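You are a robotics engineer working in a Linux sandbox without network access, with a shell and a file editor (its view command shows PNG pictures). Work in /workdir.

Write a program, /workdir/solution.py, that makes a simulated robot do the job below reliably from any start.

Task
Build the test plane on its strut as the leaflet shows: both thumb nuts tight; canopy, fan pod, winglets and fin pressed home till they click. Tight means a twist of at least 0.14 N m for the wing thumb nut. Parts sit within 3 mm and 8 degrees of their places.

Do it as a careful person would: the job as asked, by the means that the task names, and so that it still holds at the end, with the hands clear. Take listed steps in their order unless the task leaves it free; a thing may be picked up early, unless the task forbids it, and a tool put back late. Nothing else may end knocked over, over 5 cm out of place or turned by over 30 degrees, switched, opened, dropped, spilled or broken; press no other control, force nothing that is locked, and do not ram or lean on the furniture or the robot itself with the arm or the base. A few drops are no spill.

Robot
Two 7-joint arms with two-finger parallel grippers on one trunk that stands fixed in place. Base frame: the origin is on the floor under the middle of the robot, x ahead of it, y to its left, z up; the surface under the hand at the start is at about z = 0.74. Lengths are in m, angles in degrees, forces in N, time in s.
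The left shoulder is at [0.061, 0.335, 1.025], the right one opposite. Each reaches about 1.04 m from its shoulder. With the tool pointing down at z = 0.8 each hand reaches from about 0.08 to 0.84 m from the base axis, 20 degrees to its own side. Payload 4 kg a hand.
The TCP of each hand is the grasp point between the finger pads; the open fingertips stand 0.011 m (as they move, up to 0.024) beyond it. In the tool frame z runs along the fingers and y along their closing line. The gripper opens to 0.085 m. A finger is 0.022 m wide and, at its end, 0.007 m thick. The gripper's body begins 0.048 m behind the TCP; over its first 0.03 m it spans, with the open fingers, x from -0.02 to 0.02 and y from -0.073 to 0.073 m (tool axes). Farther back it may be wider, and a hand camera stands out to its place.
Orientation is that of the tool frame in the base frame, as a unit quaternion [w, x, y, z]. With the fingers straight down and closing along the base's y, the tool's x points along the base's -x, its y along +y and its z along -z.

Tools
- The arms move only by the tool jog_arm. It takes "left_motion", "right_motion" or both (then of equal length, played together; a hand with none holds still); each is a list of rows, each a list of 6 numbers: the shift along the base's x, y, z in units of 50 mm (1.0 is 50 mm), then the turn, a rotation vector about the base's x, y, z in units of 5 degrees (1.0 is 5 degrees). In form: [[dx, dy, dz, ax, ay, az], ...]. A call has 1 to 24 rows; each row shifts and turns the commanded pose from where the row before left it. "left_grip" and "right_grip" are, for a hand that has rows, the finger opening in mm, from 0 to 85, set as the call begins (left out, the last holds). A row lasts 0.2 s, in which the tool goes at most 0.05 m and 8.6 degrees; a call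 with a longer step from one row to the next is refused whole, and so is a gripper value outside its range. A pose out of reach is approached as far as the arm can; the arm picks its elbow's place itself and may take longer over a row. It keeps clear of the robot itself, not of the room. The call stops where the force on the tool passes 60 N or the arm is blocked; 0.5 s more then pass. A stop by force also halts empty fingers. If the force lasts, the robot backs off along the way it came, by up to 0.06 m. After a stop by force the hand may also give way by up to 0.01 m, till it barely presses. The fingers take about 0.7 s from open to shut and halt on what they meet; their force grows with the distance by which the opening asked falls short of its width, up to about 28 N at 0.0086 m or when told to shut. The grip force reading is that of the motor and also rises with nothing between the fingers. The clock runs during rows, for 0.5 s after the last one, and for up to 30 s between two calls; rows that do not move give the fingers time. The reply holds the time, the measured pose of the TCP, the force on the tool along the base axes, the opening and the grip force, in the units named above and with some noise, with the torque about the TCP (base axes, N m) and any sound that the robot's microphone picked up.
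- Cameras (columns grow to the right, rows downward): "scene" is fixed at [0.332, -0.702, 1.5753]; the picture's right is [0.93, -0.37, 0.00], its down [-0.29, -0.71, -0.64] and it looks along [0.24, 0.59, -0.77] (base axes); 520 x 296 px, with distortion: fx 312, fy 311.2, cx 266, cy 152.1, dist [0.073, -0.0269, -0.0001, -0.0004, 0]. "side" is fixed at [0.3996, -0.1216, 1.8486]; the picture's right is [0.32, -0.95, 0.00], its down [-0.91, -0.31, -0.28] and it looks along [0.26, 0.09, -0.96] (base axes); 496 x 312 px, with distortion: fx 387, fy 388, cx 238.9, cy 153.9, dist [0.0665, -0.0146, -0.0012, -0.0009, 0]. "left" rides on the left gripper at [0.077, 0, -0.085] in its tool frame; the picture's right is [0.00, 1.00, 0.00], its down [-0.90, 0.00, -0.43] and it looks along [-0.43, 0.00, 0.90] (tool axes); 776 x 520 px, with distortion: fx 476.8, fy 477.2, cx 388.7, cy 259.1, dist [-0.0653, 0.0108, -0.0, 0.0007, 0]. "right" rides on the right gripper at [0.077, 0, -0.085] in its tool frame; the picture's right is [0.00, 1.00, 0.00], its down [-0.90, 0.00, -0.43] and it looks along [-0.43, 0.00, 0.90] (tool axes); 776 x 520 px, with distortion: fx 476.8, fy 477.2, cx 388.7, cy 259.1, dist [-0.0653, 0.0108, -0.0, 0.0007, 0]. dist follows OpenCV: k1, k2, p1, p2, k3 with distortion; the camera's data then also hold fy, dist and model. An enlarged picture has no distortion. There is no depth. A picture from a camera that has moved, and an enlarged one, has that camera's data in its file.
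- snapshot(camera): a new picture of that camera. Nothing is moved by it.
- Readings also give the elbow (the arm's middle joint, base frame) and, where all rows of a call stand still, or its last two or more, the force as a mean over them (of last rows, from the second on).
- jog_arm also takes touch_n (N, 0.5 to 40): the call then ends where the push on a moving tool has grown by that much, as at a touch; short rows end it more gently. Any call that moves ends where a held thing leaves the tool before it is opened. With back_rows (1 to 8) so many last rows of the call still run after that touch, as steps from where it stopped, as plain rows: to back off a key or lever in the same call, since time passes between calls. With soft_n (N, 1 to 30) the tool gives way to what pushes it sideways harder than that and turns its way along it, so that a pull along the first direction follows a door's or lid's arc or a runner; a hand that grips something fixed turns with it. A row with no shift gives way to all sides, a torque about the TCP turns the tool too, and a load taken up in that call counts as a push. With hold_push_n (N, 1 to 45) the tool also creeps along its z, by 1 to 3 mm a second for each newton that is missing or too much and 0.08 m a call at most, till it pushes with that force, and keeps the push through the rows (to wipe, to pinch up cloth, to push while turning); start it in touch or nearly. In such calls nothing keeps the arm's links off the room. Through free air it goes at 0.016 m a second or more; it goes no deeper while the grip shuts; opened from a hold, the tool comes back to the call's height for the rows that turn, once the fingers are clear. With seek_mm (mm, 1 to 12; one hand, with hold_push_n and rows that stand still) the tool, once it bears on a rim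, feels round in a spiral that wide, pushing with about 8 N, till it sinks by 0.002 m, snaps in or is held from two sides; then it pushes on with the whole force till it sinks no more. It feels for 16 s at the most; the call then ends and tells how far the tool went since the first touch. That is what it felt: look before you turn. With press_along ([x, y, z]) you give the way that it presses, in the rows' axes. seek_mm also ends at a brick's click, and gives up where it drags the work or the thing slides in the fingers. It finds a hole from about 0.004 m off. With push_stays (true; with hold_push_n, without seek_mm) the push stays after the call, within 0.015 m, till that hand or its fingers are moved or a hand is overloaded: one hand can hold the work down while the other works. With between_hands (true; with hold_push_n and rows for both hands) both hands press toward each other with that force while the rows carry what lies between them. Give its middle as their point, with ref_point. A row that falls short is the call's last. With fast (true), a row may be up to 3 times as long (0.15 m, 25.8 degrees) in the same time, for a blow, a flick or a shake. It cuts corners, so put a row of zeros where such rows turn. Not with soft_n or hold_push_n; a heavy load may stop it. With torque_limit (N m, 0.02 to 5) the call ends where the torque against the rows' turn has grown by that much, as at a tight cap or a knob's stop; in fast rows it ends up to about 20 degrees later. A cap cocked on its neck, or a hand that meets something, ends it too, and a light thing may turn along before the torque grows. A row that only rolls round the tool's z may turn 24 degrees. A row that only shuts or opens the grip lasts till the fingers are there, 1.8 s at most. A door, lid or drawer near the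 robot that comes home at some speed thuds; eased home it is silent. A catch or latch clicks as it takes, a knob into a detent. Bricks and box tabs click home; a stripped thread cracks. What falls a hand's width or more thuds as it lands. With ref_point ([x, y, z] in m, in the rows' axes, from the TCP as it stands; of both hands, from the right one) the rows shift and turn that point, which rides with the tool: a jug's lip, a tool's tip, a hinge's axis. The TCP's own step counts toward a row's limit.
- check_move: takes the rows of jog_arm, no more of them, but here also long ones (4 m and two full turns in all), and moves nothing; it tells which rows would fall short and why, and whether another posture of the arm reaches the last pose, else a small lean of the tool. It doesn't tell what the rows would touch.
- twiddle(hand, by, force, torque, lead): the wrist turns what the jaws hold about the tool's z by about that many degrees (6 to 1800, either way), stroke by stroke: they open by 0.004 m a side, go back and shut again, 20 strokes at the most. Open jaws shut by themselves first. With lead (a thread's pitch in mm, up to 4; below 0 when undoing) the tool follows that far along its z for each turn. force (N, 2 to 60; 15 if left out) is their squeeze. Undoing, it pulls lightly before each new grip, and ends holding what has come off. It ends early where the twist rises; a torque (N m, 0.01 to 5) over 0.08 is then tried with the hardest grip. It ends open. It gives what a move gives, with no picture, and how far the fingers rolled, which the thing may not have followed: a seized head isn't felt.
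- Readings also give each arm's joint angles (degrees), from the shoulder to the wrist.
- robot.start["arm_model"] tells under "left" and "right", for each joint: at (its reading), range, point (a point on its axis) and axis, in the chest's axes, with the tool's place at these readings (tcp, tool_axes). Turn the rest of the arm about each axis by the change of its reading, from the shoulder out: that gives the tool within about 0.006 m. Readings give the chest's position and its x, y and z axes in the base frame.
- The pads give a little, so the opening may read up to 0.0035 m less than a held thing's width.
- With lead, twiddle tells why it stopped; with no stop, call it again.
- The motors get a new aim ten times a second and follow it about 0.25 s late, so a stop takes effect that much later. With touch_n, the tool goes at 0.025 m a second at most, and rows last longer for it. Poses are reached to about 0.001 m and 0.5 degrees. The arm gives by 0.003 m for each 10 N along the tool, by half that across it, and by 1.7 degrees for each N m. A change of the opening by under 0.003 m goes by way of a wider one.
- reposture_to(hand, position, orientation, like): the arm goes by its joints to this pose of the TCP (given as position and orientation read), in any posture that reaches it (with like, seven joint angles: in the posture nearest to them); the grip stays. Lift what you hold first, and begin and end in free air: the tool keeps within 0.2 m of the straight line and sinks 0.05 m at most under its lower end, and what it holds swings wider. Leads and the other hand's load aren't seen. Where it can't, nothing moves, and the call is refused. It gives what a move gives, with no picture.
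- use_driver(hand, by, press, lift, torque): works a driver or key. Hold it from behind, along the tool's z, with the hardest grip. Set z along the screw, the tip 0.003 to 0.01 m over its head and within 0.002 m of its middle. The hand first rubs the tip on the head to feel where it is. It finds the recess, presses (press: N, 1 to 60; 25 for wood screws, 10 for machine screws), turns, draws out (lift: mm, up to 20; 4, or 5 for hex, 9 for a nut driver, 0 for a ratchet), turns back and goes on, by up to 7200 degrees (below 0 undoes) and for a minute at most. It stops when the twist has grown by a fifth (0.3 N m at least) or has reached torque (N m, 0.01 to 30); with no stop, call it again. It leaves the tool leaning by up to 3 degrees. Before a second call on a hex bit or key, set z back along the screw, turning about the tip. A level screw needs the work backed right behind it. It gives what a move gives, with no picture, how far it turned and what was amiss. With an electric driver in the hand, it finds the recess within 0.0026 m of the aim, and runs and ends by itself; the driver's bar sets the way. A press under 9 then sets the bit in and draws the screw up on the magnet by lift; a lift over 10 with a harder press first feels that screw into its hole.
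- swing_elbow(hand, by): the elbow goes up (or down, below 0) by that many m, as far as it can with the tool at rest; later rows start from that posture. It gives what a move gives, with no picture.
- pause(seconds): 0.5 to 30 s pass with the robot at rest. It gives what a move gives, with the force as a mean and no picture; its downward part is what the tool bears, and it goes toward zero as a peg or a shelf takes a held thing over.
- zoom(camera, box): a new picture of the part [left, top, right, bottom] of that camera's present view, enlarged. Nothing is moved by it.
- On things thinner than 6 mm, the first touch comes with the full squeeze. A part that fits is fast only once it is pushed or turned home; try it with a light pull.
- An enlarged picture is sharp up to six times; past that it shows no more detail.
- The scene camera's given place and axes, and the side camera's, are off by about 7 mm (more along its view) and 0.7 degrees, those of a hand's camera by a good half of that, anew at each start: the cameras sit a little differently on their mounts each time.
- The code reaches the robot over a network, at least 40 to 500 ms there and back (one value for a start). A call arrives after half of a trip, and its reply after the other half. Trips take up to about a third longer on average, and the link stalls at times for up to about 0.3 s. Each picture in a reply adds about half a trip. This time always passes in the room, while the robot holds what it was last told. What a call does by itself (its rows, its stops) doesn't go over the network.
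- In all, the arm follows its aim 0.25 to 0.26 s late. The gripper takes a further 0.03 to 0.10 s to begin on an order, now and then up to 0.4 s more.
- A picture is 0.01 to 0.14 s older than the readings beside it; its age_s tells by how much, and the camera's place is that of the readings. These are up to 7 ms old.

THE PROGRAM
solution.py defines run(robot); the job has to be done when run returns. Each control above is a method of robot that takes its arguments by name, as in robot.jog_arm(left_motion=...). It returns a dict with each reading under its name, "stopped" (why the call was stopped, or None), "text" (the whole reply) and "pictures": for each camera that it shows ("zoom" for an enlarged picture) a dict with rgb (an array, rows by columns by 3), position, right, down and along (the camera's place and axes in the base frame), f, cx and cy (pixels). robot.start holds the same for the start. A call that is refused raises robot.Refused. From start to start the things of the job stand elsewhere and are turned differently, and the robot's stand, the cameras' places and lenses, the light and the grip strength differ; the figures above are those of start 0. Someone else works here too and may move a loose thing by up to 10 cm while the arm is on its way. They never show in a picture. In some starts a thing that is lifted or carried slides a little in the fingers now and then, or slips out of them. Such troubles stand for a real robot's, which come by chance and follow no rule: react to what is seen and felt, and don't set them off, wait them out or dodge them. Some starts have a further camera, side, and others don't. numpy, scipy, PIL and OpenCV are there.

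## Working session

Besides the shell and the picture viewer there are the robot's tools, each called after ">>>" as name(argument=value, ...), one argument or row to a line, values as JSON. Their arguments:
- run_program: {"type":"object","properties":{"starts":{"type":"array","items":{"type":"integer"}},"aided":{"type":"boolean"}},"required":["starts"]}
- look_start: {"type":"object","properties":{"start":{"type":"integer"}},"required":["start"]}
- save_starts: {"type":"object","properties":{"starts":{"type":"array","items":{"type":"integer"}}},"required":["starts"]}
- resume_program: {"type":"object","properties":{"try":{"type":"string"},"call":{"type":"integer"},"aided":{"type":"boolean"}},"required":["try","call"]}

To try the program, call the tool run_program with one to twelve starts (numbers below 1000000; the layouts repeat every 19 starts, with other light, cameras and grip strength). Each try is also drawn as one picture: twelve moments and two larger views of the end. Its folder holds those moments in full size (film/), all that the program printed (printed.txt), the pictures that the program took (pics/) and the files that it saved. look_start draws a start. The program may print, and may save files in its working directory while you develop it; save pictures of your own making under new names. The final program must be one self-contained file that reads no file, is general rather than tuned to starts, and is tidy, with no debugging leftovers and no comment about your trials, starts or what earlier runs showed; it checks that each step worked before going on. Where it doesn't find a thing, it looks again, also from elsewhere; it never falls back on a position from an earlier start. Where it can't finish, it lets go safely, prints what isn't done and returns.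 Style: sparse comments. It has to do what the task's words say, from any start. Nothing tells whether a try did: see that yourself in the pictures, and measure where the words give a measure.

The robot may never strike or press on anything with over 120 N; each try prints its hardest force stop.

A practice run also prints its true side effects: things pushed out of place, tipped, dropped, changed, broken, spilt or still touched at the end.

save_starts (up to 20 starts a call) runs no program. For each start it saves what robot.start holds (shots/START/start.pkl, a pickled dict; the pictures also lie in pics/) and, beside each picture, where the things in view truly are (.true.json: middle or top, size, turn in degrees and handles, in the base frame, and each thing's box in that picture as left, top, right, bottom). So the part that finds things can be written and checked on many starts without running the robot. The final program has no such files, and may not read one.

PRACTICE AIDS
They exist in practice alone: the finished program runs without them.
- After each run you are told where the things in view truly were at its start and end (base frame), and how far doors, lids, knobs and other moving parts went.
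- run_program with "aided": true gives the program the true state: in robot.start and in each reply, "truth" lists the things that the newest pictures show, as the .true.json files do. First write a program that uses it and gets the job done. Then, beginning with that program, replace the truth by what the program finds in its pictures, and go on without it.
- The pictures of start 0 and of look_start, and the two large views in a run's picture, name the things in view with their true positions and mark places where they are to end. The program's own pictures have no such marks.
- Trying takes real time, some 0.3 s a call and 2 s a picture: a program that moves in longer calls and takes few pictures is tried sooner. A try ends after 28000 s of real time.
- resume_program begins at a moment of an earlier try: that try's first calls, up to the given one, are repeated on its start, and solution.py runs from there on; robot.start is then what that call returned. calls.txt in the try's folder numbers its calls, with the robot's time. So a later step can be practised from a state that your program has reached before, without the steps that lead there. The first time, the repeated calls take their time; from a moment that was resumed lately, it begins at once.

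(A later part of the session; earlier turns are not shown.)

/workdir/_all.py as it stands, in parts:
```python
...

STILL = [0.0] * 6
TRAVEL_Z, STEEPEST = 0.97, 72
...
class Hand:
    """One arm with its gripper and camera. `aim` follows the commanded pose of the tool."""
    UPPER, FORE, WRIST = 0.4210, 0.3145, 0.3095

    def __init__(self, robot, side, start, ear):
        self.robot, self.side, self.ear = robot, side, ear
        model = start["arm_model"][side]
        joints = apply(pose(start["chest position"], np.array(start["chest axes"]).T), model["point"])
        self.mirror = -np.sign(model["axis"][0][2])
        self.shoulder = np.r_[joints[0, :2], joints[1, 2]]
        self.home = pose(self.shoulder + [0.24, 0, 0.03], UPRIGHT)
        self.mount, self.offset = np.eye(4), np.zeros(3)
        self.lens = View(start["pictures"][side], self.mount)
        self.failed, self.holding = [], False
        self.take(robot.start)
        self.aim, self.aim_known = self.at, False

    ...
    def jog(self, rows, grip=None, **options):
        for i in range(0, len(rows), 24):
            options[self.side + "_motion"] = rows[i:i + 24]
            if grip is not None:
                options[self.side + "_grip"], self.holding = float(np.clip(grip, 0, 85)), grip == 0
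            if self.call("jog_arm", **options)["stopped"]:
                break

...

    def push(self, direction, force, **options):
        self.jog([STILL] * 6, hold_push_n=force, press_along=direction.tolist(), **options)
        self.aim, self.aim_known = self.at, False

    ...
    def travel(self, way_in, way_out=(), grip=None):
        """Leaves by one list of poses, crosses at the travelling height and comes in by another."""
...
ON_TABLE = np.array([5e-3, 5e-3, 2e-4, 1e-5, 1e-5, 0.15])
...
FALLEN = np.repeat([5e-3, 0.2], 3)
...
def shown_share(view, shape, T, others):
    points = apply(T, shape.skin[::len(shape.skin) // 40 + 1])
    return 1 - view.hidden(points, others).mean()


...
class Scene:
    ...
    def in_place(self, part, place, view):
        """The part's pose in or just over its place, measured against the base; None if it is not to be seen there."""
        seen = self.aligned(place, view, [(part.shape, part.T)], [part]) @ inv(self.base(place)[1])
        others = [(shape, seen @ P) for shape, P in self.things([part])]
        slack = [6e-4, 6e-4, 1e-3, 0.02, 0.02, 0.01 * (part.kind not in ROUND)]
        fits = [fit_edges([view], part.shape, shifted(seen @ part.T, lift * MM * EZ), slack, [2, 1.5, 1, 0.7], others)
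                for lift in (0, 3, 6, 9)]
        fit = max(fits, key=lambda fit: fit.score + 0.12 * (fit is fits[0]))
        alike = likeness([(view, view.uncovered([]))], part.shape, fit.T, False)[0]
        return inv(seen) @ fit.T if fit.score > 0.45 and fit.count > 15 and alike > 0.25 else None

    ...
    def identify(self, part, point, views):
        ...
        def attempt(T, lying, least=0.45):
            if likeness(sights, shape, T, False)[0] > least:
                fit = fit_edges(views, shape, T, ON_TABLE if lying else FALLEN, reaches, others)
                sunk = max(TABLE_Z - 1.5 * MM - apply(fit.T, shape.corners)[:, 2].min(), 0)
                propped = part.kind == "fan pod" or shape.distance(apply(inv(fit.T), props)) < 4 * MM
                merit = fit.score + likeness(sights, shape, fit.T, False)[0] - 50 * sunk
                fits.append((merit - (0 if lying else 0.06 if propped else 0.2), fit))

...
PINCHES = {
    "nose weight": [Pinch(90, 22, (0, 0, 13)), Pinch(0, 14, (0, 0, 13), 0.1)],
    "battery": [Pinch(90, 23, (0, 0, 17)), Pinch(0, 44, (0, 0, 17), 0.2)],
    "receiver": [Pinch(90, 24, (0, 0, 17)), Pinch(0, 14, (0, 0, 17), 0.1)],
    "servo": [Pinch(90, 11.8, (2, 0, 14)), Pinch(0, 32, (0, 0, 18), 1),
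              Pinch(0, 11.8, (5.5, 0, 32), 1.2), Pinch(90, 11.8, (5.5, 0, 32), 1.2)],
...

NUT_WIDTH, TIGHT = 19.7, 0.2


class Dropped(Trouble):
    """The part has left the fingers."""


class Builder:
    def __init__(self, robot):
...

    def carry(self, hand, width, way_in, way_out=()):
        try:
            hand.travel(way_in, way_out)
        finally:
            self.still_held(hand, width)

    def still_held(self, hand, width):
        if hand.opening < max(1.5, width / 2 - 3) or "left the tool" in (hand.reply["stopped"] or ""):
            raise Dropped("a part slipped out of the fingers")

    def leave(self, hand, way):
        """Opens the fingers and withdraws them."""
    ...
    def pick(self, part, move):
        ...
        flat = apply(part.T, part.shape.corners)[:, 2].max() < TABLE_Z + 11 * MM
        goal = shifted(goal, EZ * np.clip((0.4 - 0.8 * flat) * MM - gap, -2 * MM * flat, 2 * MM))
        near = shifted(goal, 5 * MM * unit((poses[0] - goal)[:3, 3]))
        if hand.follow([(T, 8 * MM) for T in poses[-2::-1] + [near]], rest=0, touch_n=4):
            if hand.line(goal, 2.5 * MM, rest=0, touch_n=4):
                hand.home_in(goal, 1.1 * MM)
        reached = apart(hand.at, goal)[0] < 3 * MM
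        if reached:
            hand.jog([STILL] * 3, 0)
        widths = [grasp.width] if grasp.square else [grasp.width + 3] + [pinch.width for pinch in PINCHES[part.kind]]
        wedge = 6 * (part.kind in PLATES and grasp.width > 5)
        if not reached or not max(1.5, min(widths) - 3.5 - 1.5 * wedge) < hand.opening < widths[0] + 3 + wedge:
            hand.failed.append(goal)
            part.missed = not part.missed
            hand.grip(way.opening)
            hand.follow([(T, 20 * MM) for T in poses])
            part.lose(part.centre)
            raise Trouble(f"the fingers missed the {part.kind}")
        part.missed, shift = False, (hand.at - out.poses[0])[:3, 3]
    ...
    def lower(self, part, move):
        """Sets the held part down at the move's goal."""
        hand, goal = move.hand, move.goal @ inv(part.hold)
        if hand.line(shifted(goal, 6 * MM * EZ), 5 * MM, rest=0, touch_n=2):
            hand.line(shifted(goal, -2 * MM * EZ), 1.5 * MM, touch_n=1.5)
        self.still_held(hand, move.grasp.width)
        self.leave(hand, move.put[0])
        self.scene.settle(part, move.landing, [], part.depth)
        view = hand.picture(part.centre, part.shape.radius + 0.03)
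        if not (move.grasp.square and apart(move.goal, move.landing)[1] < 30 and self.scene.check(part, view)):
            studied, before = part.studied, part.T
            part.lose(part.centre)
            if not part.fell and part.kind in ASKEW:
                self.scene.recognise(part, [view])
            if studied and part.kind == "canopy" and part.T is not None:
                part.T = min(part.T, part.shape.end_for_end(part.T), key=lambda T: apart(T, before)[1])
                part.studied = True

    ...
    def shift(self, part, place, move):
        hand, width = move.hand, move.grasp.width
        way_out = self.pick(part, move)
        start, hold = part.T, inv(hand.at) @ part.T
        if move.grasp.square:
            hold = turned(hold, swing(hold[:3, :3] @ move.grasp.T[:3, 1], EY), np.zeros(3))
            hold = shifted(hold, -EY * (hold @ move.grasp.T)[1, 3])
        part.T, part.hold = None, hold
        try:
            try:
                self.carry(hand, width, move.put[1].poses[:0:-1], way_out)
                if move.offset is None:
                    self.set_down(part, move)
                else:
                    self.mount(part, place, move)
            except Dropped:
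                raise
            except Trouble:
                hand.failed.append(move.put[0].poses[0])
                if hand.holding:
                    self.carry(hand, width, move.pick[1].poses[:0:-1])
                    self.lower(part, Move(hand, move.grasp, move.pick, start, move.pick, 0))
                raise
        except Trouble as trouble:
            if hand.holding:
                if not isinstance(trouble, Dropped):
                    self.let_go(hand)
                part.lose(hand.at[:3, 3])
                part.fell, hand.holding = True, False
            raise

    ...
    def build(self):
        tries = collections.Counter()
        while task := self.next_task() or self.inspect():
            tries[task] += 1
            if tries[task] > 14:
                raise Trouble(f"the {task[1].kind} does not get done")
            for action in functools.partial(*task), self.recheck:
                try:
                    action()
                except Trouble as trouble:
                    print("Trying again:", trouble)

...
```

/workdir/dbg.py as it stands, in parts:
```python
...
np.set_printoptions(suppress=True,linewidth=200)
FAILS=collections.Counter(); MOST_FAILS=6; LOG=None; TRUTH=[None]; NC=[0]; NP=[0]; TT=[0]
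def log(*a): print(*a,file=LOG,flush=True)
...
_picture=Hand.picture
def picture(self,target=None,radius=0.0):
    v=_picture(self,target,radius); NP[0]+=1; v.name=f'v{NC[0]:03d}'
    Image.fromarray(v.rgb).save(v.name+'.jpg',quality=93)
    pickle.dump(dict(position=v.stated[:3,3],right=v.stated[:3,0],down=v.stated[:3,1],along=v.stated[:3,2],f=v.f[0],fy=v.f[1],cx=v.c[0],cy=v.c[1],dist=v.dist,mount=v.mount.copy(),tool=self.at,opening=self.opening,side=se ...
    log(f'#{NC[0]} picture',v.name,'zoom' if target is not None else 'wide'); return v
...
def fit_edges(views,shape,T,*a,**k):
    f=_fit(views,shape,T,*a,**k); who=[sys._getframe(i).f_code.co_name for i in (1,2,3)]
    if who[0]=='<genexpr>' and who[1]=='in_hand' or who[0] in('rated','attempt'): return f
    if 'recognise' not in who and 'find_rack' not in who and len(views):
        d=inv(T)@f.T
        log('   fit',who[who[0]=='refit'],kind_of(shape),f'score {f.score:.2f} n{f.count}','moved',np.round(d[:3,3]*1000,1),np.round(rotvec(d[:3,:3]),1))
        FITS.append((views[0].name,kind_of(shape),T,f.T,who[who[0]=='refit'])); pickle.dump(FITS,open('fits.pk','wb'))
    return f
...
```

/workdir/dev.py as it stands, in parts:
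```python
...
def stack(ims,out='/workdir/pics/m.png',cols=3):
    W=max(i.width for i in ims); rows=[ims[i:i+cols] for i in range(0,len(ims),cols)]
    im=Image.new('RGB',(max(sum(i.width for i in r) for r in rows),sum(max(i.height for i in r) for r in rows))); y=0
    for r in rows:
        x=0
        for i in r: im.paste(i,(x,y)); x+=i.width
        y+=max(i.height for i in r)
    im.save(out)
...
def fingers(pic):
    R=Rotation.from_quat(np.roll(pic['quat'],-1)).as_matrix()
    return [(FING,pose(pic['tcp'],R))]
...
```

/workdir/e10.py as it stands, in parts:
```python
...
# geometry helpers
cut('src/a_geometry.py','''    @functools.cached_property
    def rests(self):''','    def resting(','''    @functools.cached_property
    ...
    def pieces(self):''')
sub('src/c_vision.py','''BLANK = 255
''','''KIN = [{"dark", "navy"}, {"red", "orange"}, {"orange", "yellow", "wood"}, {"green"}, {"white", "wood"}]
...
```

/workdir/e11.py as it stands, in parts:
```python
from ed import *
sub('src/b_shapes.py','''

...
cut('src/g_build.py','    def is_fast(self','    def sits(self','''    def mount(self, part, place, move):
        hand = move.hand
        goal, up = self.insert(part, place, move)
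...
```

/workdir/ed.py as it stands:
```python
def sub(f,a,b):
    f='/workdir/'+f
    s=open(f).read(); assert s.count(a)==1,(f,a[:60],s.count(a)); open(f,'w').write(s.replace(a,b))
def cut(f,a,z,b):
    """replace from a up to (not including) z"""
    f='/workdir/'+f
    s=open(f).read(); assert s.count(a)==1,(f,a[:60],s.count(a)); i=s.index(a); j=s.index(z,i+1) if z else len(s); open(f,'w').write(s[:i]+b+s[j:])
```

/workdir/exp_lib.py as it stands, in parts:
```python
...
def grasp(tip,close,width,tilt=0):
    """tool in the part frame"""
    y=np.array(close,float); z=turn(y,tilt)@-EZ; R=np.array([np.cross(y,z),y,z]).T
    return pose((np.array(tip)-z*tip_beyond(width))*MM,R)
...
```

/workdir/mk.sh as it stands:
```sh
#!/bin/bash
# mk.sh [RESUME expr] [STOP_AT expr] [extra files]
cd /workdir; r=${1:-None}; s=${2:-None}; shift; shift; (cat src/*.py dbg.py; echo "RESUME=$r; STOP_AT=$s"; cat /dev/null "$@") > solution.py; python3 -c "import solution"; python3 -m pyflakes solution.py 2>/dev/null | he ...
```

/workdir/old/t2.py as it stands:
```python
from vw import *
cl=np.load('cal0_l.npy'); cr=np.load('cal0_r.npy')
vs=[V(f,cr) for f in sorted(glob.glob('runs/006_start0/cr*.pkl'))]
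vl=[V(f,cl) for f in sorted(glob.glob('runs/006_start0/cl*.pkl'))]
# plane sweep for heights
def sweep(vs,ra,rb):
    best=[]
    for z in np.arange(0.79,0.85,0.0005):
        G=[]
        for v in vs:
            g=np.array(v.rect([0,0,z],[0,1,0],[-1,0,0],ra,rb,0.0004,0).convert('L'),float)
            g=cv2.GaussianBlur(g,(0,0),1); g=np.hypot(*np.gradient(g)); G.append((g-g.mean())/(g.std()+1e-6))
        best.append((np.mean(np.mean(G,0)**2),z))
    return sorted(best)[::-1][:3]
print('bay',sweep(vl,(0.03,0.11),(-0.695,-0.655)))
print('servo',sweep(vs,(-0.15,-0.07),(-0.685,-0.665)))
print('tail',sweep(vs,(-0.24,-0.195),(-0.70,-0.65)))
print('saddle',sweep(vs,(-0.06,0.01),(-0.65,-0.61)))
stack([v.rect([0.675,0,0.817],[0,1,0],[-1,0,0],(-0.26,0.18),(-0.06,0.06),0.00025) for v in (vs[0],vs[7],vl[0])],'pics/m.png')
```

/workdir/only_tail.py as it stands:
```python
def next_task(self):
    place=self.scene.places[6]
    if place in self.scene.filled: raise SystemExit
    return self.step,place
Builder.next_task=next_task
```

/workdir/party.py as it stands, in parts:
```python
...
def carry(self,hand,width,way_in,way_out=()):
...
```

```bash
cd /workdir; sed -n '205,330p' runs/043_start102/log.txt | grep -v "jog_\|repo " | cut -c1-220
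```

```text
   fit in_place servo score 0.63 n220 moved [ 0.2 -0.2 -0.4] [0.  0.1 0.1]
   fit in_place servo score 0.56 n225 moved [-0.1 -0.1 -0.2] [0.  0.1 0. ]
   alike 0.94 442
== SITS servo [ 0.2 -0.1 -0.1] [-0.1  0.2  0.1] ([0.675, -0.165, 0.82], -90.0, 0)
== DONE servo
-- state 126
== MOVE servo right relay w12 sqTrue tilt 40/40 cost 2.0 from [ 705.3 -303.9  740.1] [-96.8   0.    0. ] to [ 460. -180.  740.] [60.  0.  0.]
#131 picture v131 zoom
   fit check servo score 0.94 n221 moved [-1.8  0.3  0. ] [0.  0.  0.8]
   alike 0.91 430
!! TROUBLE a part slipped out of the fingers
!! step a part slipped out of the fingers
-- state 136
#140 picture v140 wide
  sightings servo 0 0 [] true ([0.675, -0.165, 0.82], -90.0, 0)
#144 picture v144 wide
  sightings servo 4 0 [[742.0, -256.0, 748.0]] true ([0.675, -0.165, 0.82], -90.0, 0)
  guesses [ 742. -256.  748.] [[0.0, 0.0], [0.0, 0.0]] 0.3s
#149 picture v149 wide
  sightings servo 2 4 [[675.0, -202.0, 820.0], [739.0, -163.0, 748.0]] true ([0.675, -0.165, 0.82], -90.0, 0)
  guesses [ 675. -202.  820.] [[], [0.11, 0.09]] 1.0s
  guesses [ 739. -163.  748.] [[0.0, 0.0], [0.0, 0.0]] 0.2s
#152 picture v152 wide
  sightings servo 6 6 [] true ([0.675, -0.165, 0.82], -90.0, 0)
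#154 picture v154 wide
  sightings servo 5 12 [[642.0, -91.0, 795.0], [675.0, -202.0, 820.0], [619.0, -156.0, 881.0]] true ([0.675, -0.165, 0.82], -90.0, 0)
  guesses [642. -91. 795.] [[], [0.84, 0.84]] 0.6s
#158 picture v158 zoom
#162 picture v162 zoom
  guesses [ 675. -202.  820.] [[], [0.49, 0.48]] 1.4s
#166 picture v166 zoom
#171 picture v171 zoom
  sightings servo 1 1 [[675.0, -202.0, 818.0], [677.0, -241.0, 748.0]] true ([0.675, -0.165, 0.82], -90.0, 0)
  guesses [ 675. -202.  818.] [[], [0.05, 0.05]] 0.8s
!! NOT IDENTIFIED servo [ 674.7 -201.8  820.3] up [0. 0. 1.] tilt 0 score 0.12 alike 0.42 0.9s true ([0.675, -0.165, 0.82], -90.0, 0)
  guesses [ 619. -156.  881.] [[], [0.42, 0.41]] 1.0s
#175 picture v175 zoom
#178 picture v178 zoom
#182 picture v182 zoom
  sightings servo 1 1 [[675.0, -202.0, 819.0], [691.0, -245.0, 748.0]] true ([0.675, -0.165, 0.82], -90.0, 0)
  guesses [ 619. -156.  881.] [[], [0.11, 0.1]] 0.9s
!! NOT IDENTIFIED servo [ 618.6 -156.2  880.7] up [0. 0. 1.] tilt 0 score 0.10 alike 0.00 1.0s true ([0.675, -0.165, 0.82], -90.0, 0)
#185 picture v185 wide
  sightings servo 17 17 [] true ([0.675, -0.165, 0.82], -90.0, 0)
#188 picture v188 wide
  sightings servo 19 34 [[900.0, -125.0, 779.0], [897.0, -113.0, 795.0], [815.0, 479.0, 748.0]] true ([0.675, -0.165, 0.82], -90.0, 0)
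  guesses [ 900. -125.  779.] [[], [0.33, 0.33]] 1.0s
  guesses [ 897. -113.  795.] [[], [0.31, 0.31]] 1.0s
  guesses [815. 479. 748.] [[0.47, 0.47], [0.65, 0.63]] 0.6s
#190 picture v190 wide
  sightings servo 3 53 [[636.0, 235.0, 749.0], [675.0, 157.0, 777.0], [682.0, 158.0, 760.0]] true ([0.675, -0.165, 0.82], -90.0, 0)
  guesses [636. 235. 749.] [[0.35, 0.35], [0.36, 0.35]] 1.1s
  guesses [675. 157. 777.] [[], [0.78, 0.76]] 0.8s
#193 picture v193 zoom
#197 picture v197 zoom
  sightings servo 1 1 [[675.0, 156.0, 776.0]] true ([0.675, -0.165, 0.82], -90.0, 0)
  guesses [675. 156. 776.] [[], [0.49, 0.45]] 0.9s
== FOUND servo [677.7 155.2 755.2] up [-0.96 -0.    0.29] tilt 73 score 0.89 alike 0.00 2.8s true ([0.675, -0.165, 0.82], -90.0, 0)
== MOVE wing left relay w40 sqTrue tilt 4/0 cost 0.9 from [674.7 160.5 754.8] [89.6 -4.3 -0.3] to [543.5  18.  740. ] [-30.   0.   0.]
#200 picture v200 zoom
   fit check wing score 0.47 n1911 moved [-0.7  0.4 -0.8] [0.4 5.2 0. ]
   alike 0.95 11430
!! TROUBLE the wing lies otherwise than planned
!! step the wing lies otherwise than planned
-- state 200
== MOVE wing left relay w40 sqTrue tilt 1/0 cost 0.9 from [674.4 159.8 754. ] [89.6  1.   0.1] to [543.5  18.  740. ] [-30.   0.   0.]
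#203 picture v203 zoom
   fit check wing score 0.48 n1931 moved [-0.   0.3 -0.1] [-0.2  0.6 -0. ]
   alike 0.96 11464
```

```bash
cd /workdir; sed -n '212,224p;500,645p' runs/043_start102/log.txt | grep -v "sightings\|guesses\|picture\|repo \|grip=85\|^#[0-9]* t[0-9]* jog_ . motion=[0-9]* -> .* w8[45]" | cut -c1-220
```

```text
#127 t304 jog_ r motion=24 grip=26.0 -> [ 697.9 -345.8  972.3] tilt36 F [-0.4, -0.3, 0.3] w25.9 J [ 18. -55.]
#128 t305 jog_ r motion=2 grip=26.0 -> [ 699.4 -361.9  971.3] tilt40 F [-0.3, -0.1, 0.4] w25.9 J [ 18. -69.]
#130 t309 jog_ r motion=7 -> [ 699.9 -358.5  819.4] tilt40 F [-0.6, 0.2, 0.2] w25.9 J [ -1. -62.]
   fit check servo score 0.94 n221 moved [-1.8  0.3  0. ] [0.  0.  0.8]
   alike 0.91 430
#132 t313 jog_ r touch_n=4 motion=9 -> [ 705.5 -317.1  769.6] tilt40 F [0.8, -0.4, 0.2] w25.9 J [ -2. -61.]
#133 t314 jog_ r touch_n=4 motion=2 -> [ 705.  -313.7  766.5] tilt40 F [-0.3, -0.7, -0.4] w25.9 J [ -2. -60.]
#134 t316 jog_ r motion=3 grip=0.0 -> [ 705.2 -314.2  766.9] tilt40 F [0.0, 0.5, -0.3] w12.2 J [ -2. -60.]
#135 t322 jog_ r motion=24 -> [ 567.9 -223.1  970.9] tilt14 F [0.5, -0.1, -0.4] w12.2 J [ -3. -13.]
#136 t324 jog_ r motion=8 -> [ 491.9 -181.3  968.3] tilt32 F [-0.9, 2.1, 0.7] w0.0 J [-9. 12.] heard: thud stopped in row 8 (right hand): the held thing left the tool; 
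!! TROUBLE a part slipped out of the fingers
== FOUND servo [ 865.3 -240.8  756.5] up [0.81 0.52 0.27] tilt 74 score 0.84 alike 0.90 7.2s true ([0.865, -0.241, 0.756], -143.0, 75)
== MOVE servo right relay w27 sqFalse tilt 41/41 cost 4.7 from [ 861.7 -227.1  752.5] [ 37.7 -54.1  62.3] to [ 472.3 -188.   752.3] [ 55.7 -54.1  62.3]
#325 t824 jog_ r motion=9 grip=41.0 -> [ 819.9 -286.   969.9] tilt41 F [-0.4, 0.8, -0.6] w40.9 J [-33. -47.]
#327 t829 jog_ r motion=6 -> [ 820.6 -286.2  830.7] tilt41 F [0.2, 0.6, -0.3] w40.9 J [ -7. -15.]
   fit check servo score 0.87 n280 moved [-0.5  0.2  1. ] [-0.4 -0.3 -0.1]
   alike 0.56 744
#329 t833 jog_ r touch_n=4 motion=9 -> [ 851.8 -256.9  781.4] tilt41 F [-0.6, 0.9, -0.1] w40.9 J [ -6. -18.]
#330 t834 jog_ r touch_n=4 motion=2 -> [ 853.2 -256.3  781.1] tilt41 F [0.0, 0.1, 0.4] w40.9 J [ -6. -18.] stopped in row 2 (right hand): TOUCH; 
#331 t835 jog_ r motion=1 grip=41.0 -> [ 853.3 -256.3  781.3] tilt41 F [-0.2, 0.3, -0.1] w40.9 J [ -6. -18.]
#332 t837 jog_ r motion=6 -> [ 818.6 -285.9  832.7] tilt42 F [-0.1, -0.4, 0.1] w40.9 J [ -8. -14.]
!! TROUBLE the fingers missed the servo
!! step the fingers missed the servo
-- state 332
== FOUND servo [ 866.2 -240.6  755.9] up [0.78 0.56 0.26] tilt 75 score 0.79 alike 0.89 7.1s true ([0.866, -0.241, 0.756], -145.0, 76)
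== MOVE servo right relay w29 sqFalse tilt 36/36 cost 5.1 from [ 862.6 -226.8  752.1] [ 34.6 -51.6  65.3] to [ 471.7 -188.4  752.3] [ 55.6 -51.6  65.3]
#346 t873 jog_ r motion=10 grip=43.0 -> [ 823.  -287.9  970.1] tilt36 F [-0.2, 0.1, -0.6] w43.6 J [-12. -37.]
#347 t875 jog_ r motion=6 -> [ 840.3 -290.5  833.6] tilt36 F [0.0, 0.2, 0.1] w43.6 J [-13. -30.]
   fit check servo score 0.88 n276 moved [-0.2  0.1  0.4] [0.4 0.3 0.1]
   alike 0.54 673
#349 t879 jog_ r touch_n=4 motion=9 -> [ 860.3 -256.   781.4] tilt36 F [-0.3, -0.3, 1.4] w43.6 J [-12. -31.]
#350 t880 jog_ r touch_n=4 motion=2 -> [ 862.  -253.8  778. ] tilt36 F [-0.9, -0.2, 0.8] w43.6 J [-12. -32.]
#351 t881 jog_ r motion=1 -> [ 859.8 -254.3  777. ] tilt36 F [0.1, 0.5, -0.3] w43.6 J [-12. -31.]
#352 t883 jog_ r motion=3 grip=0.0 -> [ 860.  -254.2  777.9] tilt36 F [0.8, -0.5, 1.9] w28.5 J [-12. -31.]
#353 t887 jog_ r motion=16 -> [ 476.5 -216.7  972.5] tilt36 F [-0.9, -1.2, 0.1] w28.5 J [-26.  -2.]
#355 t891 jog_ r motion=7 -> [ 480.1 -217.5  795.5] tilt36 F [0.6, 0.9, -0.2] w28.5 J [-6. 33.]
#356 t892 jog_ r touch_n=2 motion=3 -> [ 477.5 -215.3  783.4] tilt36 F [0.8, 0.3, 0.1] w28.5 J [-8. 35.]
#357 t895 jog_ r touch_n=1.5 motion=7 -> [ 478.3 -215.6  778.3] tilt37 F [-0.1, 0.2, 0.7] w28.5 J [-8. 36.] stopped in row 7 (right hand): TOUCH; 
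#358 t896 jog_ r motion=1 grip=43.0 -> [ 478.3 -215.6  778.3] tilt36 F [-0.8, 0.0, -0.7] w42.9 J [-8. 36.]
#359 t898 jog_ r motion=6 -> [ 472.2 -257.1  835.3] tilt36 F [0.0, 0.0, -0.3] w42.9 J [-3. 30.]
-- state 360
== FOUND servo [ 480.  -200.4  746.3] up [0. 1. 0.] tilt 90 score 0.81 alike 0.81 6.3s true ([0.48, -0.201, 0.746], -142.0, 90)
== MOVE servo right relay w32 sqTrue tilt 25/65 cost 2.4 from [ 470.8 -188.8  746.3] [38.4 -0.  90. ] to [ 480. -200.  740.] [150.   0.   0.]
#373 t933 jog_ r motion=10 grip=46.0 -> [ 505.2 -231.3  970.3] tilt25 F [-0.3, 0.6, 0.2] w46.4 J [-10. -50.]
#374 t935 jog_ r motion=6 -> [ 504.  -230.1  828.1] tilt25 F [-0.3, -0.1, -0.5] w46.4 J [-11. -45.]
   fit check servo score 0.88 n248 moved [-0.3 -0.   0.4] [-0.   0.1  0. ]
   alike 0.85 772
#376 t939 jog_ r touch_n=4 motion=9 -> [ 486.5 -210.   770.5] tilt25 F [-0.1, 0.3, 0.5] w46.4 J [-11. -44.]
#377 t940 jog_ r touch_n=4 motion=2 -> [ 485.9 -208.9  766.4] tilt25 F [-0.2, 0.3, 0.1] w46.4 J [-11. -44.]
#378 t942 jog_ r motion=3 grip=0.0 -> [ 486.3 -208.9  766.5] tilt25 F [0.3, 0.9, 0.0] w31.9 J [-11. -44.]
#379 t945 jog_ r motion=8 -> [ 484.1 -207.7  970.1] tilt25 F [0.3, 0.2, 0.4] w31.9 J [-12. -53.]
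#381 t956 jog_ r motion=8 -> [ 469.8 -218.   783.5] tilt65 F [0.3, -0.7, -0.5] w31.9 J [-1. 14.]
   hold servo  [-1.   0.7 -0. ] [ 0.   0.2 -0. ] true ([-0.6, -0.1, 0.8], 0, 0)
#383 t958 jog_ r touch_n=2 motion=3 -> [ 469.  -216.7  770. ] tilt65 F [0.6, 0.2, 0.6] w31.9 J [-0. 16.]
#384 t960 jog_ r touch_n=1.5 motion=7 -> [ 470.9 -217.2  765.1] tilt65 F [0.5, -0.4, -0.5] w31.9 J [-0. 16.] stopped in row 7 (right hand): TOUCH; 
#385 t961 jog_ r motion=1 grip=46.0 -> [ 470.9 -217.3  765.1] tilt65 F [0.0, 0.9, -0.2] w46.0 J [-0. 16.]
#386 t963 jog_ r motion=6 -> [ 439.9 -271.2  795.4] tilt65 F [-1.3, 0.6, -1.0] w46.0 J [ 4. 12.]
   fit check servo score 0.87 n248 moved [-0.7 -0.5  0. ] [-0.  -0.   0.3]
   alike 0.88 771
-- state 387
== MOVE servo right mount w12 sqTrue tilt 0/0 cost 0.2 from [ 480.8 -199.9  740. ] [150.3  -0.   -0. ] to [ 675.3 -201.9  804.9] [90.1  0.  -0. ]
#388 t966 jog_ r motion=6 grip=26.0 -> [ 439.8 -274.3  971.8] tilt65 F [0.5, -0.6, -0.2] w25.7 J [  6. -21.]
#390 t976 jog_ r motion=5 -> [ 477.9 -197.3  850.5] tilt0 F [-0.3, -0.8, -0.2] w25.7 J [ -2. 132.]
   fit check servo score 0.88 n243 moved [-0.7 -0.6  0. ] [0. 0. 0.]
   alike 0.91 439
#392 t980 jog_ r touch_n=4 motion=9 -> [ 480.3 -198.2  787.2] tilt0 F [1.0, -0.2, 0.6] w25.7 J [ -2. 131.]
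#393 t981 jog_ r touch_n=4 motion=2 -> [ 480.7 -198.5  782.8] tilt0 F [0.1, -0.7, 0.1] w25.7 J [ -2. 131.]
#394 t983 jog_ r motion=3 grip=0.0 -> [ 480.5 -198.5  782.7] tilt0 F [0.2, 0.6, -0.4] w11.8 J [ -2. 131.]
#395 t985 jog_ r motion=15 -> [ 482.  -195.7  963.6] tilt1 F [0.3, 0.5, -1.0] w0.0 J [ -3. 131.] stopped in row 9 (right hand): the held thing left the tool; 
!! TROUBLE a part slipped out of the fingers
!! step a part slipped out of the fingers
-- state 395
== FOUND servo [ 520.4 -220.8  752.5] up [ 0.54  0.   -0.84] tilt 148 score 0.74 alike 0.79 6.4s true ([0.52, -0.221, 0.753], 149.0, 147)
== MOVE servo left relay w32 sqTrue tilt 46/55 cost 7.3 from [ 513.7 -216.7  765. ] [-31.6 -32.4 180. ] to [ 487.4 -187.2  745.9] [150.   0. -90.]
#410 t1030 jog_ l motion=13 grip=40.0 -> [ 514.7 -146.   970.6] tilt46 F [-0.1, -0.4, 0.2] w40.4 J [-16. -42.]
#411 t1032 jog_ l motion=6 -> [ 506.8 -148.8  825.2] tilt46 F [-0.3, -1.0, -0.2] w40.4 J [-31. -16.]
   fit check servo score 0.84 n234 moved [-0.1 -0.1 -0.1] [-0.5  0.   0.8]
   alike 0.84 683
#413 t1036 jog_ l touch_n=4 motion=9 -> [ 515.3 -196.5  779.5] tilt46 F [0.2, -0.1, 0.5] w40.4 J [-30. -17.]
#414 t1037 jog_ l touch_n=4 motion=2 -> [ 516.5 -199.2  775.6] tilt46 F [0.1, -0.8, 1.0] w40.4 J [-29. -17.]
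#415 t1039 jog_ l motion=3 grip=0.0 -> [ 516.5 -199.1  775.5] tilt46 F [-0.6, -0.2, 0.5] w23.1 J [-29. -17.]
#416 t1040 jog_ l motion=1 grip=40.0 -> [ 516.5 -199.2  775.5] tilt46 F [-0.1, 0.1, 0.0] w39.9 J [-29. -17.]
#417 t1042 jog_ l motion=6 -> [ 512.7 -148.1  824.4] tilt46 F [-0.3, 0.2, 0.4] w39.9 J [-29. -18.]
!! TROUBLE the fingers missed the servo
!! step the fingers missed the servo
```

```bash
cd /workdir; ls runs/043_start102/*.jpg | tail -22 | tr '\n' ' '; cat > t10.py <<'EOF'
from t2 import *
import sys
F=sys.argv[1]
stack([Image.open(f'runs/{F}/{n}.jpg').resize((582,390)) for n in sys.argv[2:]],cols=3)
EOF
python3 t10.py 043_start102 v193 v197 $(grep -A4 "== MOVE servo" runs/043_start102/log.txt | grep -o "picture v[0-9]*" | cut -c9- | tail -4)
```

```text
runs/043_start102/v308.jpg runs/043_start102/v314.jpg runs/043_start102/v320.jpg runs/043_start102/v324.jpg runs/043_start102/v328.jpg runs/043_start102/v335.jpg runs/043_start102/v338.jpg runs/043_start102/v341.jpg runs/043_start102/v345.jpg runs/043_start102/v348.jpg runs/043_start102/v360.jpg runs/043_start102/v363.jpg runs/043_start102/v367.jpg runs/043_start102/v372.jpg runs/043_start102/v375.jpg runs/043_start102/v382.jpg runs/043_start102/v387.jpg runs/043_start102/v391.jpg runs/043_start102/v399.jpg runs/043_start102/v403.jpg runs/043_start102/v408.jpg runs/043_start102/v412.jpg 
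```

View /workdir/pics/m.png

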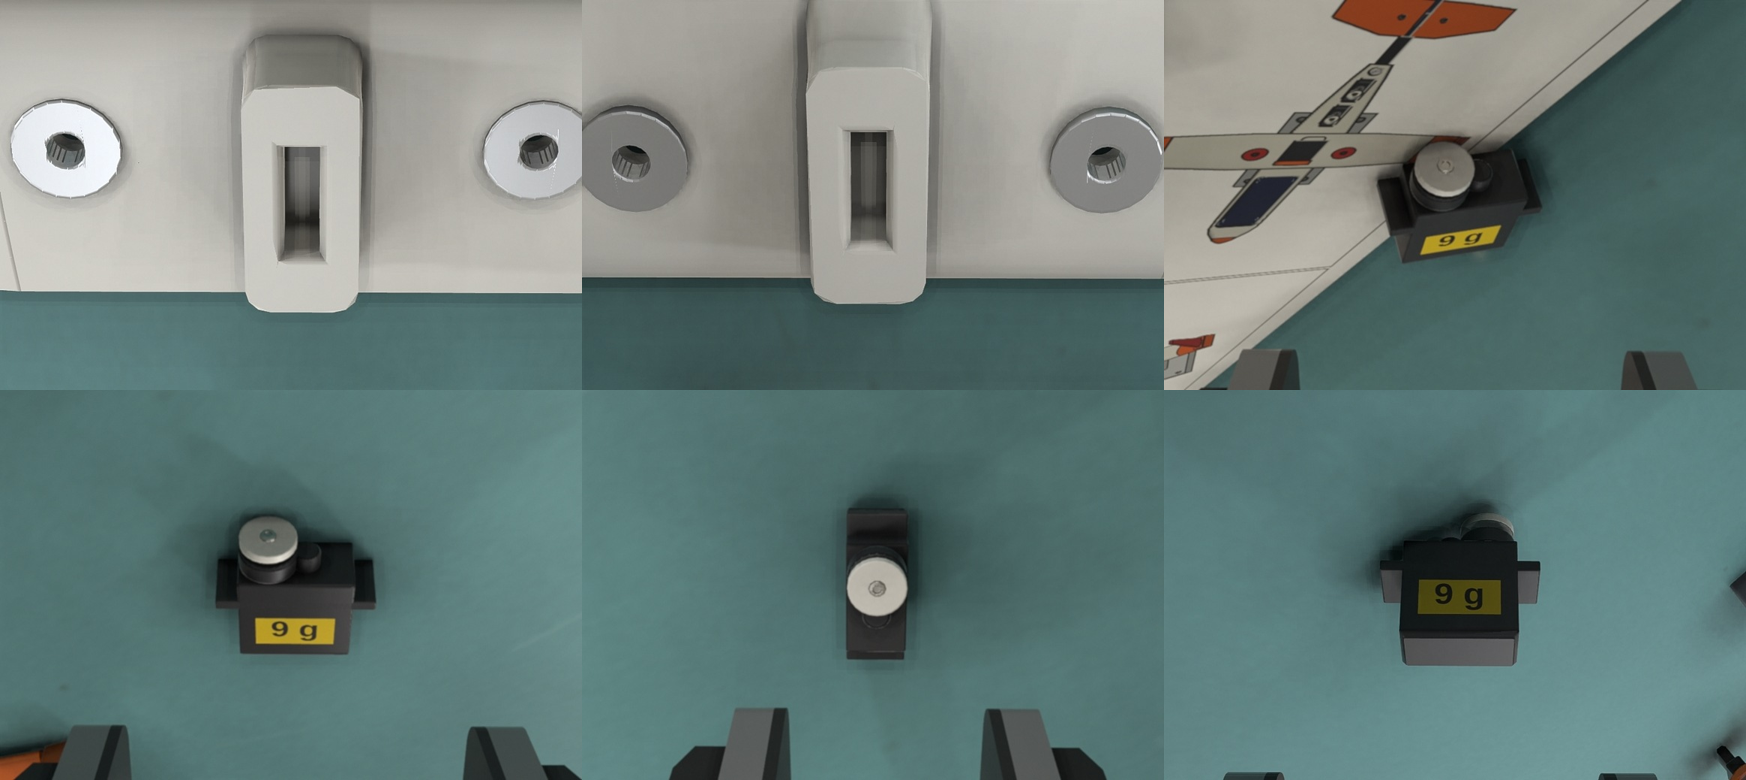

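```bash
cd /workdir; cp -r src old/src_043; cat > e1.py <<'EOF'
from ed import *
A,B,C,D,E,F,G=['src/'+n+'.py' for n in('a_geometry','b_shapes','c_vision','d_hand','e_scene','f_plan','g_build')]
sub(E,'''if fit.score > 0.45 and fit.count > 15 and alike > 0.25 else None''','''if 2 * fit.score + alike > 2.05 and fit.count > 15 else None''')
sub(E,'''                fit = fit_edges(views, shape, T, ON_TABLE if lying else FALLEN, reaches, others)
''','''                fit = fit_edges(views, shape, T, ON_TABLE if lying else FALLEN, reaches, others)
                if max(shown_share(view, shape, fit.T, others) for view in views) < 0.3:
                    return
''')
sub(G,'''        widths = [grasp.width] if grasp.square else [grasp.width + 3] + [pinch.width for pinch in PINCHES[part.kind]]
''','''        widths = [grasp.width + 3 * (not grasp.square)]
        widths += [pinch.width for pinch in PINCHES[part.kind] if move.offset is None]
''')
s=open(G).read()
s=s.replace('''    def carry(self, hand, width, way_in, way_out=()):
        try:
            hand.travel(way_in, way_out)
        finally:
            self.still_held(hand, width)

    def still_held(self, hand, width):
        if hand.opening < max(1.5, width / 2 - 3) or "left the tool" in (hand.reply["stopped"] or ""):
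            raise Dropped("a part slipped out of the fingers")

''','')
s=s.replace('self.still_held(hand, move.grasp.width)','hand.check_load()').replace('self.carry(hand, width, ','hand.carry(')
s=s.replace('''class Dropped(Trouble):
    """The part has left the fingers."""


''','').replace('hand, width = move.hand, move.grasp.width','hand = move.hand').replace('hand.jog([STILL] * 3, 0)','hand.shut()')
s=s.replace('tries[task] > 14','tries[task] > MOST_TRIES').replace('NUT_WIDTH, TIGHT = 19.7, 0.2','NUT_WIDTH, TIGHT, MOST_TRIES = 19.7, 0.2, 24')
s=s.replace('part.fell, hand.holding = True, False','part.fell, hand.load = True, 0').replace('hand.holding','hand.load')
open(G,'w').write(s)
sub(D,'''STILL = [0.0] * 6''','''class Dropped(Trouble):
    """The part has left the fingers."""


STILL = [0.0] * 6''')
sub(D,'''options[self.side + "_grip"], self.holding = float(np.clip(grip, 0, 85)), grip == 0''','''options[self.side + "_grip"], self.load = float(np.clip(grip, 0, 85)), 0''')
sub(D,'self.failed, self.holding = [], False','self.failed, self.load = [], 0')
sub(D,'''`aim` follows the commanded pose of the tool."""''','''`aim` is the tool's commanded pose, `load` the width of what it holds."""''')
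sub(D,'''    def push(self''','''    def shut(self):
        self.jog([STILL] * 3, 0)
        self.load = self.opening

    def check_load(self):
        if self.opening < max(1.5, self.load / 2 - 3) or "left the tool" in (self.reply["stopped"] or ""):
            raise Dropped("a part slipped out of the fingers")

    def push(self''')
sub(D,'''    def picture(self''','''    def carry(self, way_in, way_out=()):
        try:
            self.travel(way_in, way_out)
        finally:
            self.check_load()

    def picture(self''')
sub('dbg.py','MOST_FAILS=6','MOST_FAILS=10')
EOF
python3 e1.py; grep -n "holding\|still_held\|\.load" src/*.py party.py only_tail.py | cut -c1-170; awk 'length>120' src/*.py; sed -n '622,735p' runs/043_start106/log.txt | grep -v "sightings\|guesses\|repo \|grip=85\|^#[0-9]* t[0-9]* jog_ . motion=[0-9]* -> .* w8[45]" | cut -c1-220
```

```text
src/d_hand.py:61:        self.failed, self.load = [], 0
src/d_hand.py:135:                options[self.side + "_grip"], self.load = float(np.clip(grip, 0, 85)), 0
src/d_hand.py:169:        self.load = self.opening
src/d_hand.py:172:        if self.opening < max(1.5, self.load / 2 - 3) or "left the tool" in (self.reply["stopped"] or ""):
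src/g_build.py:404:                if hand.load:
src/g_build.py:409:            if hand.load:
src/g_build.py:413:                part.fell, hand.load = True, 0
src/g_build.py:528:                if hand.load:
== DONE winglet
-- state 401
== MOVE fan pod right mount w30 sqTrue tilt 0/0 cost 0.0 from [469.6 -70.5 740. ] [ 0.3 -0.  -0. ] to [625.7  41.7 833.2] [90.2 -0.1  0. ]
#402 t950 jog_ r motion=14 grip=44.0 -> [468.3 -70.2 970.6] tilt0 F [-1.1, 0.5, -0.5] w44.1 J [  5. -30.]
#404 t953 jog_ r motion=5 -> [467.7 -70.  856.4] tilt0 F [-0.2, -0.4, 0.6] w44.1 J [  0. -31.]
#405 picture v405 zoom
   fit check fan pod score 0.46 n163 moved [-1.1  1.1  0. ] [-0.  -0.  -0.9]
   alike 0.72 1954
#406 t958 jog_ r touch_n=4 motion=9 -> [466.  -69.3 791.3] tilt0 F [0.3, 0.5, 0.4] w44.1 J [  1. -32.]
#407 t959 jog_ r touch_n=4 motion=2 -> [466.2 -68.9 786.8] tilt0 F [0.5, 0.2, -0.9] w44.1 J [  1. -32.]
#408 t960 jog_ r motion=3 grip=0.0 -> [466.2 -69.  787. ] tilt0 F [0.2, 0.6, 0.8] w21.4 J [  1. -32.]
#409 t962 jog_ r motion=1 grip=44.0 -> [466.2 -68.9 786.3] tilt0 F [-0.6, 0.5, -0.2] w44.4 J [  1. -32.]
#410 t964 jog_ r motion=6 -> [466.  -68.9 856.3] tilt0 F [0.1, 0.1, -0.8] w44.4 J [  1. -32.]
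!! TROUBLE the fingers missed the fan pod
!! step the fingers missed the fan pod
-- state 410
#413 picture v413 wide
#417 picture v417 zoom
#422 picture v422 zoom
== FOUND fan pod [464.  -76.5 752.3] up [ 0.01 -0.92  0.38] tilt 68 score 0.87 alike 0.95 6.7s true ([0.463, -0.077, 0.752], 179.0, 75)
== MOVE fan pod right relay w41 sqTrue tilt 3/3 cost 3.7 from [463.3 -97.9 743.4] [ -0.6  -0.7 -67.5] to [480.3 -58.6 743.2] [-179.6   -0.7  -67.5]
#423 t998 jog_ r motion=5 grip=55.0 -> [463.7 -64.9 970.1] tilt3 F [0.9, 0.0, -0.3] w55.4 J [   4. -124.]
#424 t1000 jog_ r motion=6 -> [463.6 -64.7 838.6] tilt3 F [0.1, 0.3, -0.1] w55.4 J [   3. -126.]
#425 picture v425 zoom
   fit check fan pod score 0.91 n195 moved [ 0.1  0.  -0.1] [-0.   0.2 -0.1]
   alike 0.95 1787
#426 t1004 jog_ r touch_n=4 motion=9 -> [463.7 -67.3 773.7] tilt3 F [-0.4, 0.7, 0.2] w55.4 J [   3. -125.]
#427 t1005 jog_ r touch_n=4 motion=2 -> [463.5 -68.1 768.9] tilt3 F [0.0, 0.5, 0.5] w55.4 J [   3. -125.]
#428 t1006 jog_ r motion=3 grip=0.0 -> [464.2 -68.1 769.4] tilt2 F [-1.0, -0.3, 2.6] w39.9 J [   3. -125.]
#429 t1012 jog_ r motion=24 -> [475.7 -80.6 969.9] tilt2 F [-0.2, -0.3, 0.2] w39.9 J [-27.  -7.]
#430 t1014 jog_ r motion=7 -> [480.7 -86.6 969.6] tilt3 F [0.1, -0.7, -0.6] w39.9 J [-41.  44.]
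#432 t1019 jog_ r motion=8 -> [480.4 -87.8 788.6] tilt3 F [-0.4, 0.1, -1.3] w39.9 J [-3. 63.]
#433 picture v433 zoom
   hold fan pod  [ 1. -1.  0.] [-0.  0.  0.] true ([0.9, -0.0, 0.5], 75, 68)
#434 t1021 jog_ r touch_n=2 motion=3 -> [480.8 -88.7 775.1] tilt3 F [0.3, -0.1, 0.1] w39.9 J [-3. 63.]
#435 t1023 jog_ r touch_n=1.5 motion=7 -> [481.6 -88.4 769.6] tilt3 F [0.1, 0.2, 0.3] w39.9 J [-3. 63.] stopped in row 6 (right hand): TOUCH; 
#436 t1024 jog_ r motion=1 grip=55.0 -> [481.6 -88.4 769.6] tilt3 F [0.2, -0.4, 0.3] w54.8 J [-3. 63.]
#437 t1026 jog_ r motion=6 -> [483.  -91.6 839.3] tilt3 F [0.6, -0.6, 0.4] w54.8 J [-3. 63.]
#438 picture v438 zoom
   fit check fan pod score 0.91 n195 moved [-0.5  0.2  0.3] [ 0. -0.  0.]
   alike 0.92 1791
-- state 438
== MOVE fan pod right relay w41 sqTrue tilt 3/65 cost 1.0 from [480.8 -58.9 743.2] [-179.5   -0.7  -67.5] to [479.5 -79.7 740. ] [-30.   0.   0.]
#439 t1033 jog_ r motion=24 grip=55.0 -> [482.2 -91.4 969.4] tilt2 F [-0.7, 0.1, -0.3] w54.8 J [ 34. -79.]
#440 t1034 jog_ r motion=3 grip=55.0 -> [481.8 -90.7 969.4] tilt3 F [-0.5, 0.2, -0.4] w54.8 J [ 39. -99.]
#442 t1039 jog_ r motion=6 -> [481.7 -90.8 839.9] tilt3 F [-0.3, -0.1, -0.4] w54.8 J [   1. -114.]
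#443 picture v443 zoom
   fit check fan pod score 0.78 n175 moved [-0.  0. -0.] [ 0.  -0.4  0.2]
   alike 0.89 1863
#444 t1043 jog_ r touch_n=4 motion=9 -> [480.6 -87.7 774.1] tilt2 F [0.3, 0.3, -0.2] w54.8 J [  -0. -114.]
#445 t1044 jog_ r touch_n=4 motion=2 -> [480.9 -88.1 769.2] tilt2 F [0.9, 0.1, 0.3] w54.8 J [  -0. -114.]
#446 t1045 jog_ r motion=3 grip=0.0 -> [480.7 -88.1 769.2] tilt2 F [0.1, 0.5, 0.0] w40.3 J [  -0. -114.]
#447 t1048 jog_ r motion=8 -> [480.5 -87.4 970.1] tilt2 F [0.1, -0.5, -0.7] w40.3 J [   2. -115.]
#449 t1059 jog_ r motion=7 -> [473.1 -89.7 796.2] tilt65 F [-0.3, 0.1, 0.8] w40.3 J [ 0. 16.]
#450 picture v450 zoom
   hold fan pod  [ 0.4 -0.2 -0. ] [ 0.  0. -0.] true ([-0.0, -0.3, -0.4], 7, 0)
#451 t1061 jog_ r touch_n=2 motion=3 -> [473.8 -90.8 783.4] tilt65 F [0.1, -0.4, -0.5] w40.3 J [ 0. 17.]
#452 t1063 jog_ r touch_n=1.5 motion=7 -> [473.5 -90.3 777.4] tilt65 F [0.1, 1.0, 0.4] w40.3 J [ 0. 18.] stopped in row 7 (right hand): TOUCH; 
#453 t1064 jog_ r motion=1 grip=55.0 -> [473.5 -90.2 777.4] tilt65 F [-0.2, -0.7, 0.0] w54.7 J [ 0. 18.]
#454 t1066 jog_ r motion=6 -> [ 441.3 -144.7  806.8] tilt65 F [-0.4, 0.4, -0.4] w54.7 J [ 5. 21.]
#455 picture v455 zoom
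   fit check fan pod score 0.00 n175 moved [0.  0.1 0. ] [-0. -0.  0.]
   alike 0.0 1862
  recognise fan pod 1 () {} [518.6  -8.7 740. ] [-33.1  -0.    0. ] 0.1s
-- state 455
== MOVE fan pod right relay w51 sqFalse tilt 0/0 cost 1.7 from [518.6  -8.7 740. ] [-33.1  -0.    0. ] to [479.5 -80.3 740. ] [30. -0.  0.]
#456 t1071 jog_ r motion=5 grip=65.0 -> [ 440.9 -145.6  969.3] tilt65 F [-0.8, 0.0, -0.2] w64.7 J [  6. -15.]
#458 t1082 jog_ r motion=5 -> [518.9  -8.3 854.1] tilt0 F [0.1, -0.1, -0.6] w64.7 J [-2. 51.]
#459 picture v459 zoom
   fit check fan pod score 0.02 n87 moved [-0.1  0.  -0. ] [-0. -0. -0.]
   alike 0.0 1017
!! TROUBLE the fan pod has moved
!! step the fan pod has moved
-- state 459
#463 picture v463 wide
#467 picture v467 zoom
#471 picture v471 zoom
== FOUND fan pod [530.2   9.7 753.2] up [0.01 0.96 0.28] tilt 74 score 0.93 alike 0.93 12.5s true ([0.53, 0.01, 0.752], 149.0, 75)
== MOVE fan pod left mount w41 sqTrue tilt 34/40 cost 2.4 from [541.1  29.1 746.6] [-30.7  -0.3  73.5] to [625.7  41.7 833.2] [90.2 -0.1  0. ]
#472 t1127 jog_ l motion=9 grip=55.0 -> [503.4 -36.6 970.3] tilt34 F [0.3, -0.3, -0.6] w54.8 J [18. 69.]
#474 t1130 jog_ l motion=6 -> [502.7 -36.1 826.1] tilt34 F [-0.3, -0.2, -0.7] w54.8 J [-0. 52.]
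#475 picture v475 zoom
```

```bash
cd /workdir; ./mk.sh None None; python3 unused.py | head -3; cat > lg.sh <<'EOF'
#!/bin/bash
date; for d in runs/$1_*; do echo $d; grep -n '!! T\|!! N\|!! C\|!! R\|!! t\|PRESS\|FOUND\|DRAG\|TOP' $d/log.txt | cut -c1-165; grep -n '!! step' $d/log.txt | grep -v 'slipped\|missed\|has moved\|otherwise\|not home\|not go into'; done
EOF
chmod +x lg.sh
```

```text
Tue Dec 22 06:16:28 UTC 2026
unused def run
Counter({110: 115, 120: 5})
['# ---------------------------------------------------------------- geometry', '# ------------------------------------------------- the kit, in mm, x forward', '# Only these marks tell the top of a brick from its bottom.', '# ---------------------------------------------------------------- the hand', '# ------------------------------------------------------------------ vision', '# Log ratios red/green and green/blue against the mat, with their spreads.', '# Glare makes yellow look as pale as wood.', '# ------------------------------------------------------------------ motion', '# ------------------------------------------------------------------- scene', "# A wide thing may rise as steeply as the leaflet does; past the mat's ends there may be a wall.", '# ---------------------------------------------------------------- planning', "# The closing direction (degrees from the part's x) and its roll, the width, the middle of the grip, and a cost.", '# By how many degrees the closing line may be rolled and turned off a pinch when a part is only shifted.', '# What may point up as a fallen part is set down on its way to standing upright, and once it has come to rest.', '# Shifting a fallen part as it lies is the last resort, but comes first off the plane or after a miss.', '# ----------------------------------------------------------------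 the job', '# Looking', '# Handling', '# Held by its edges, a plate settles along their wedge and turns in its own plane.']
```

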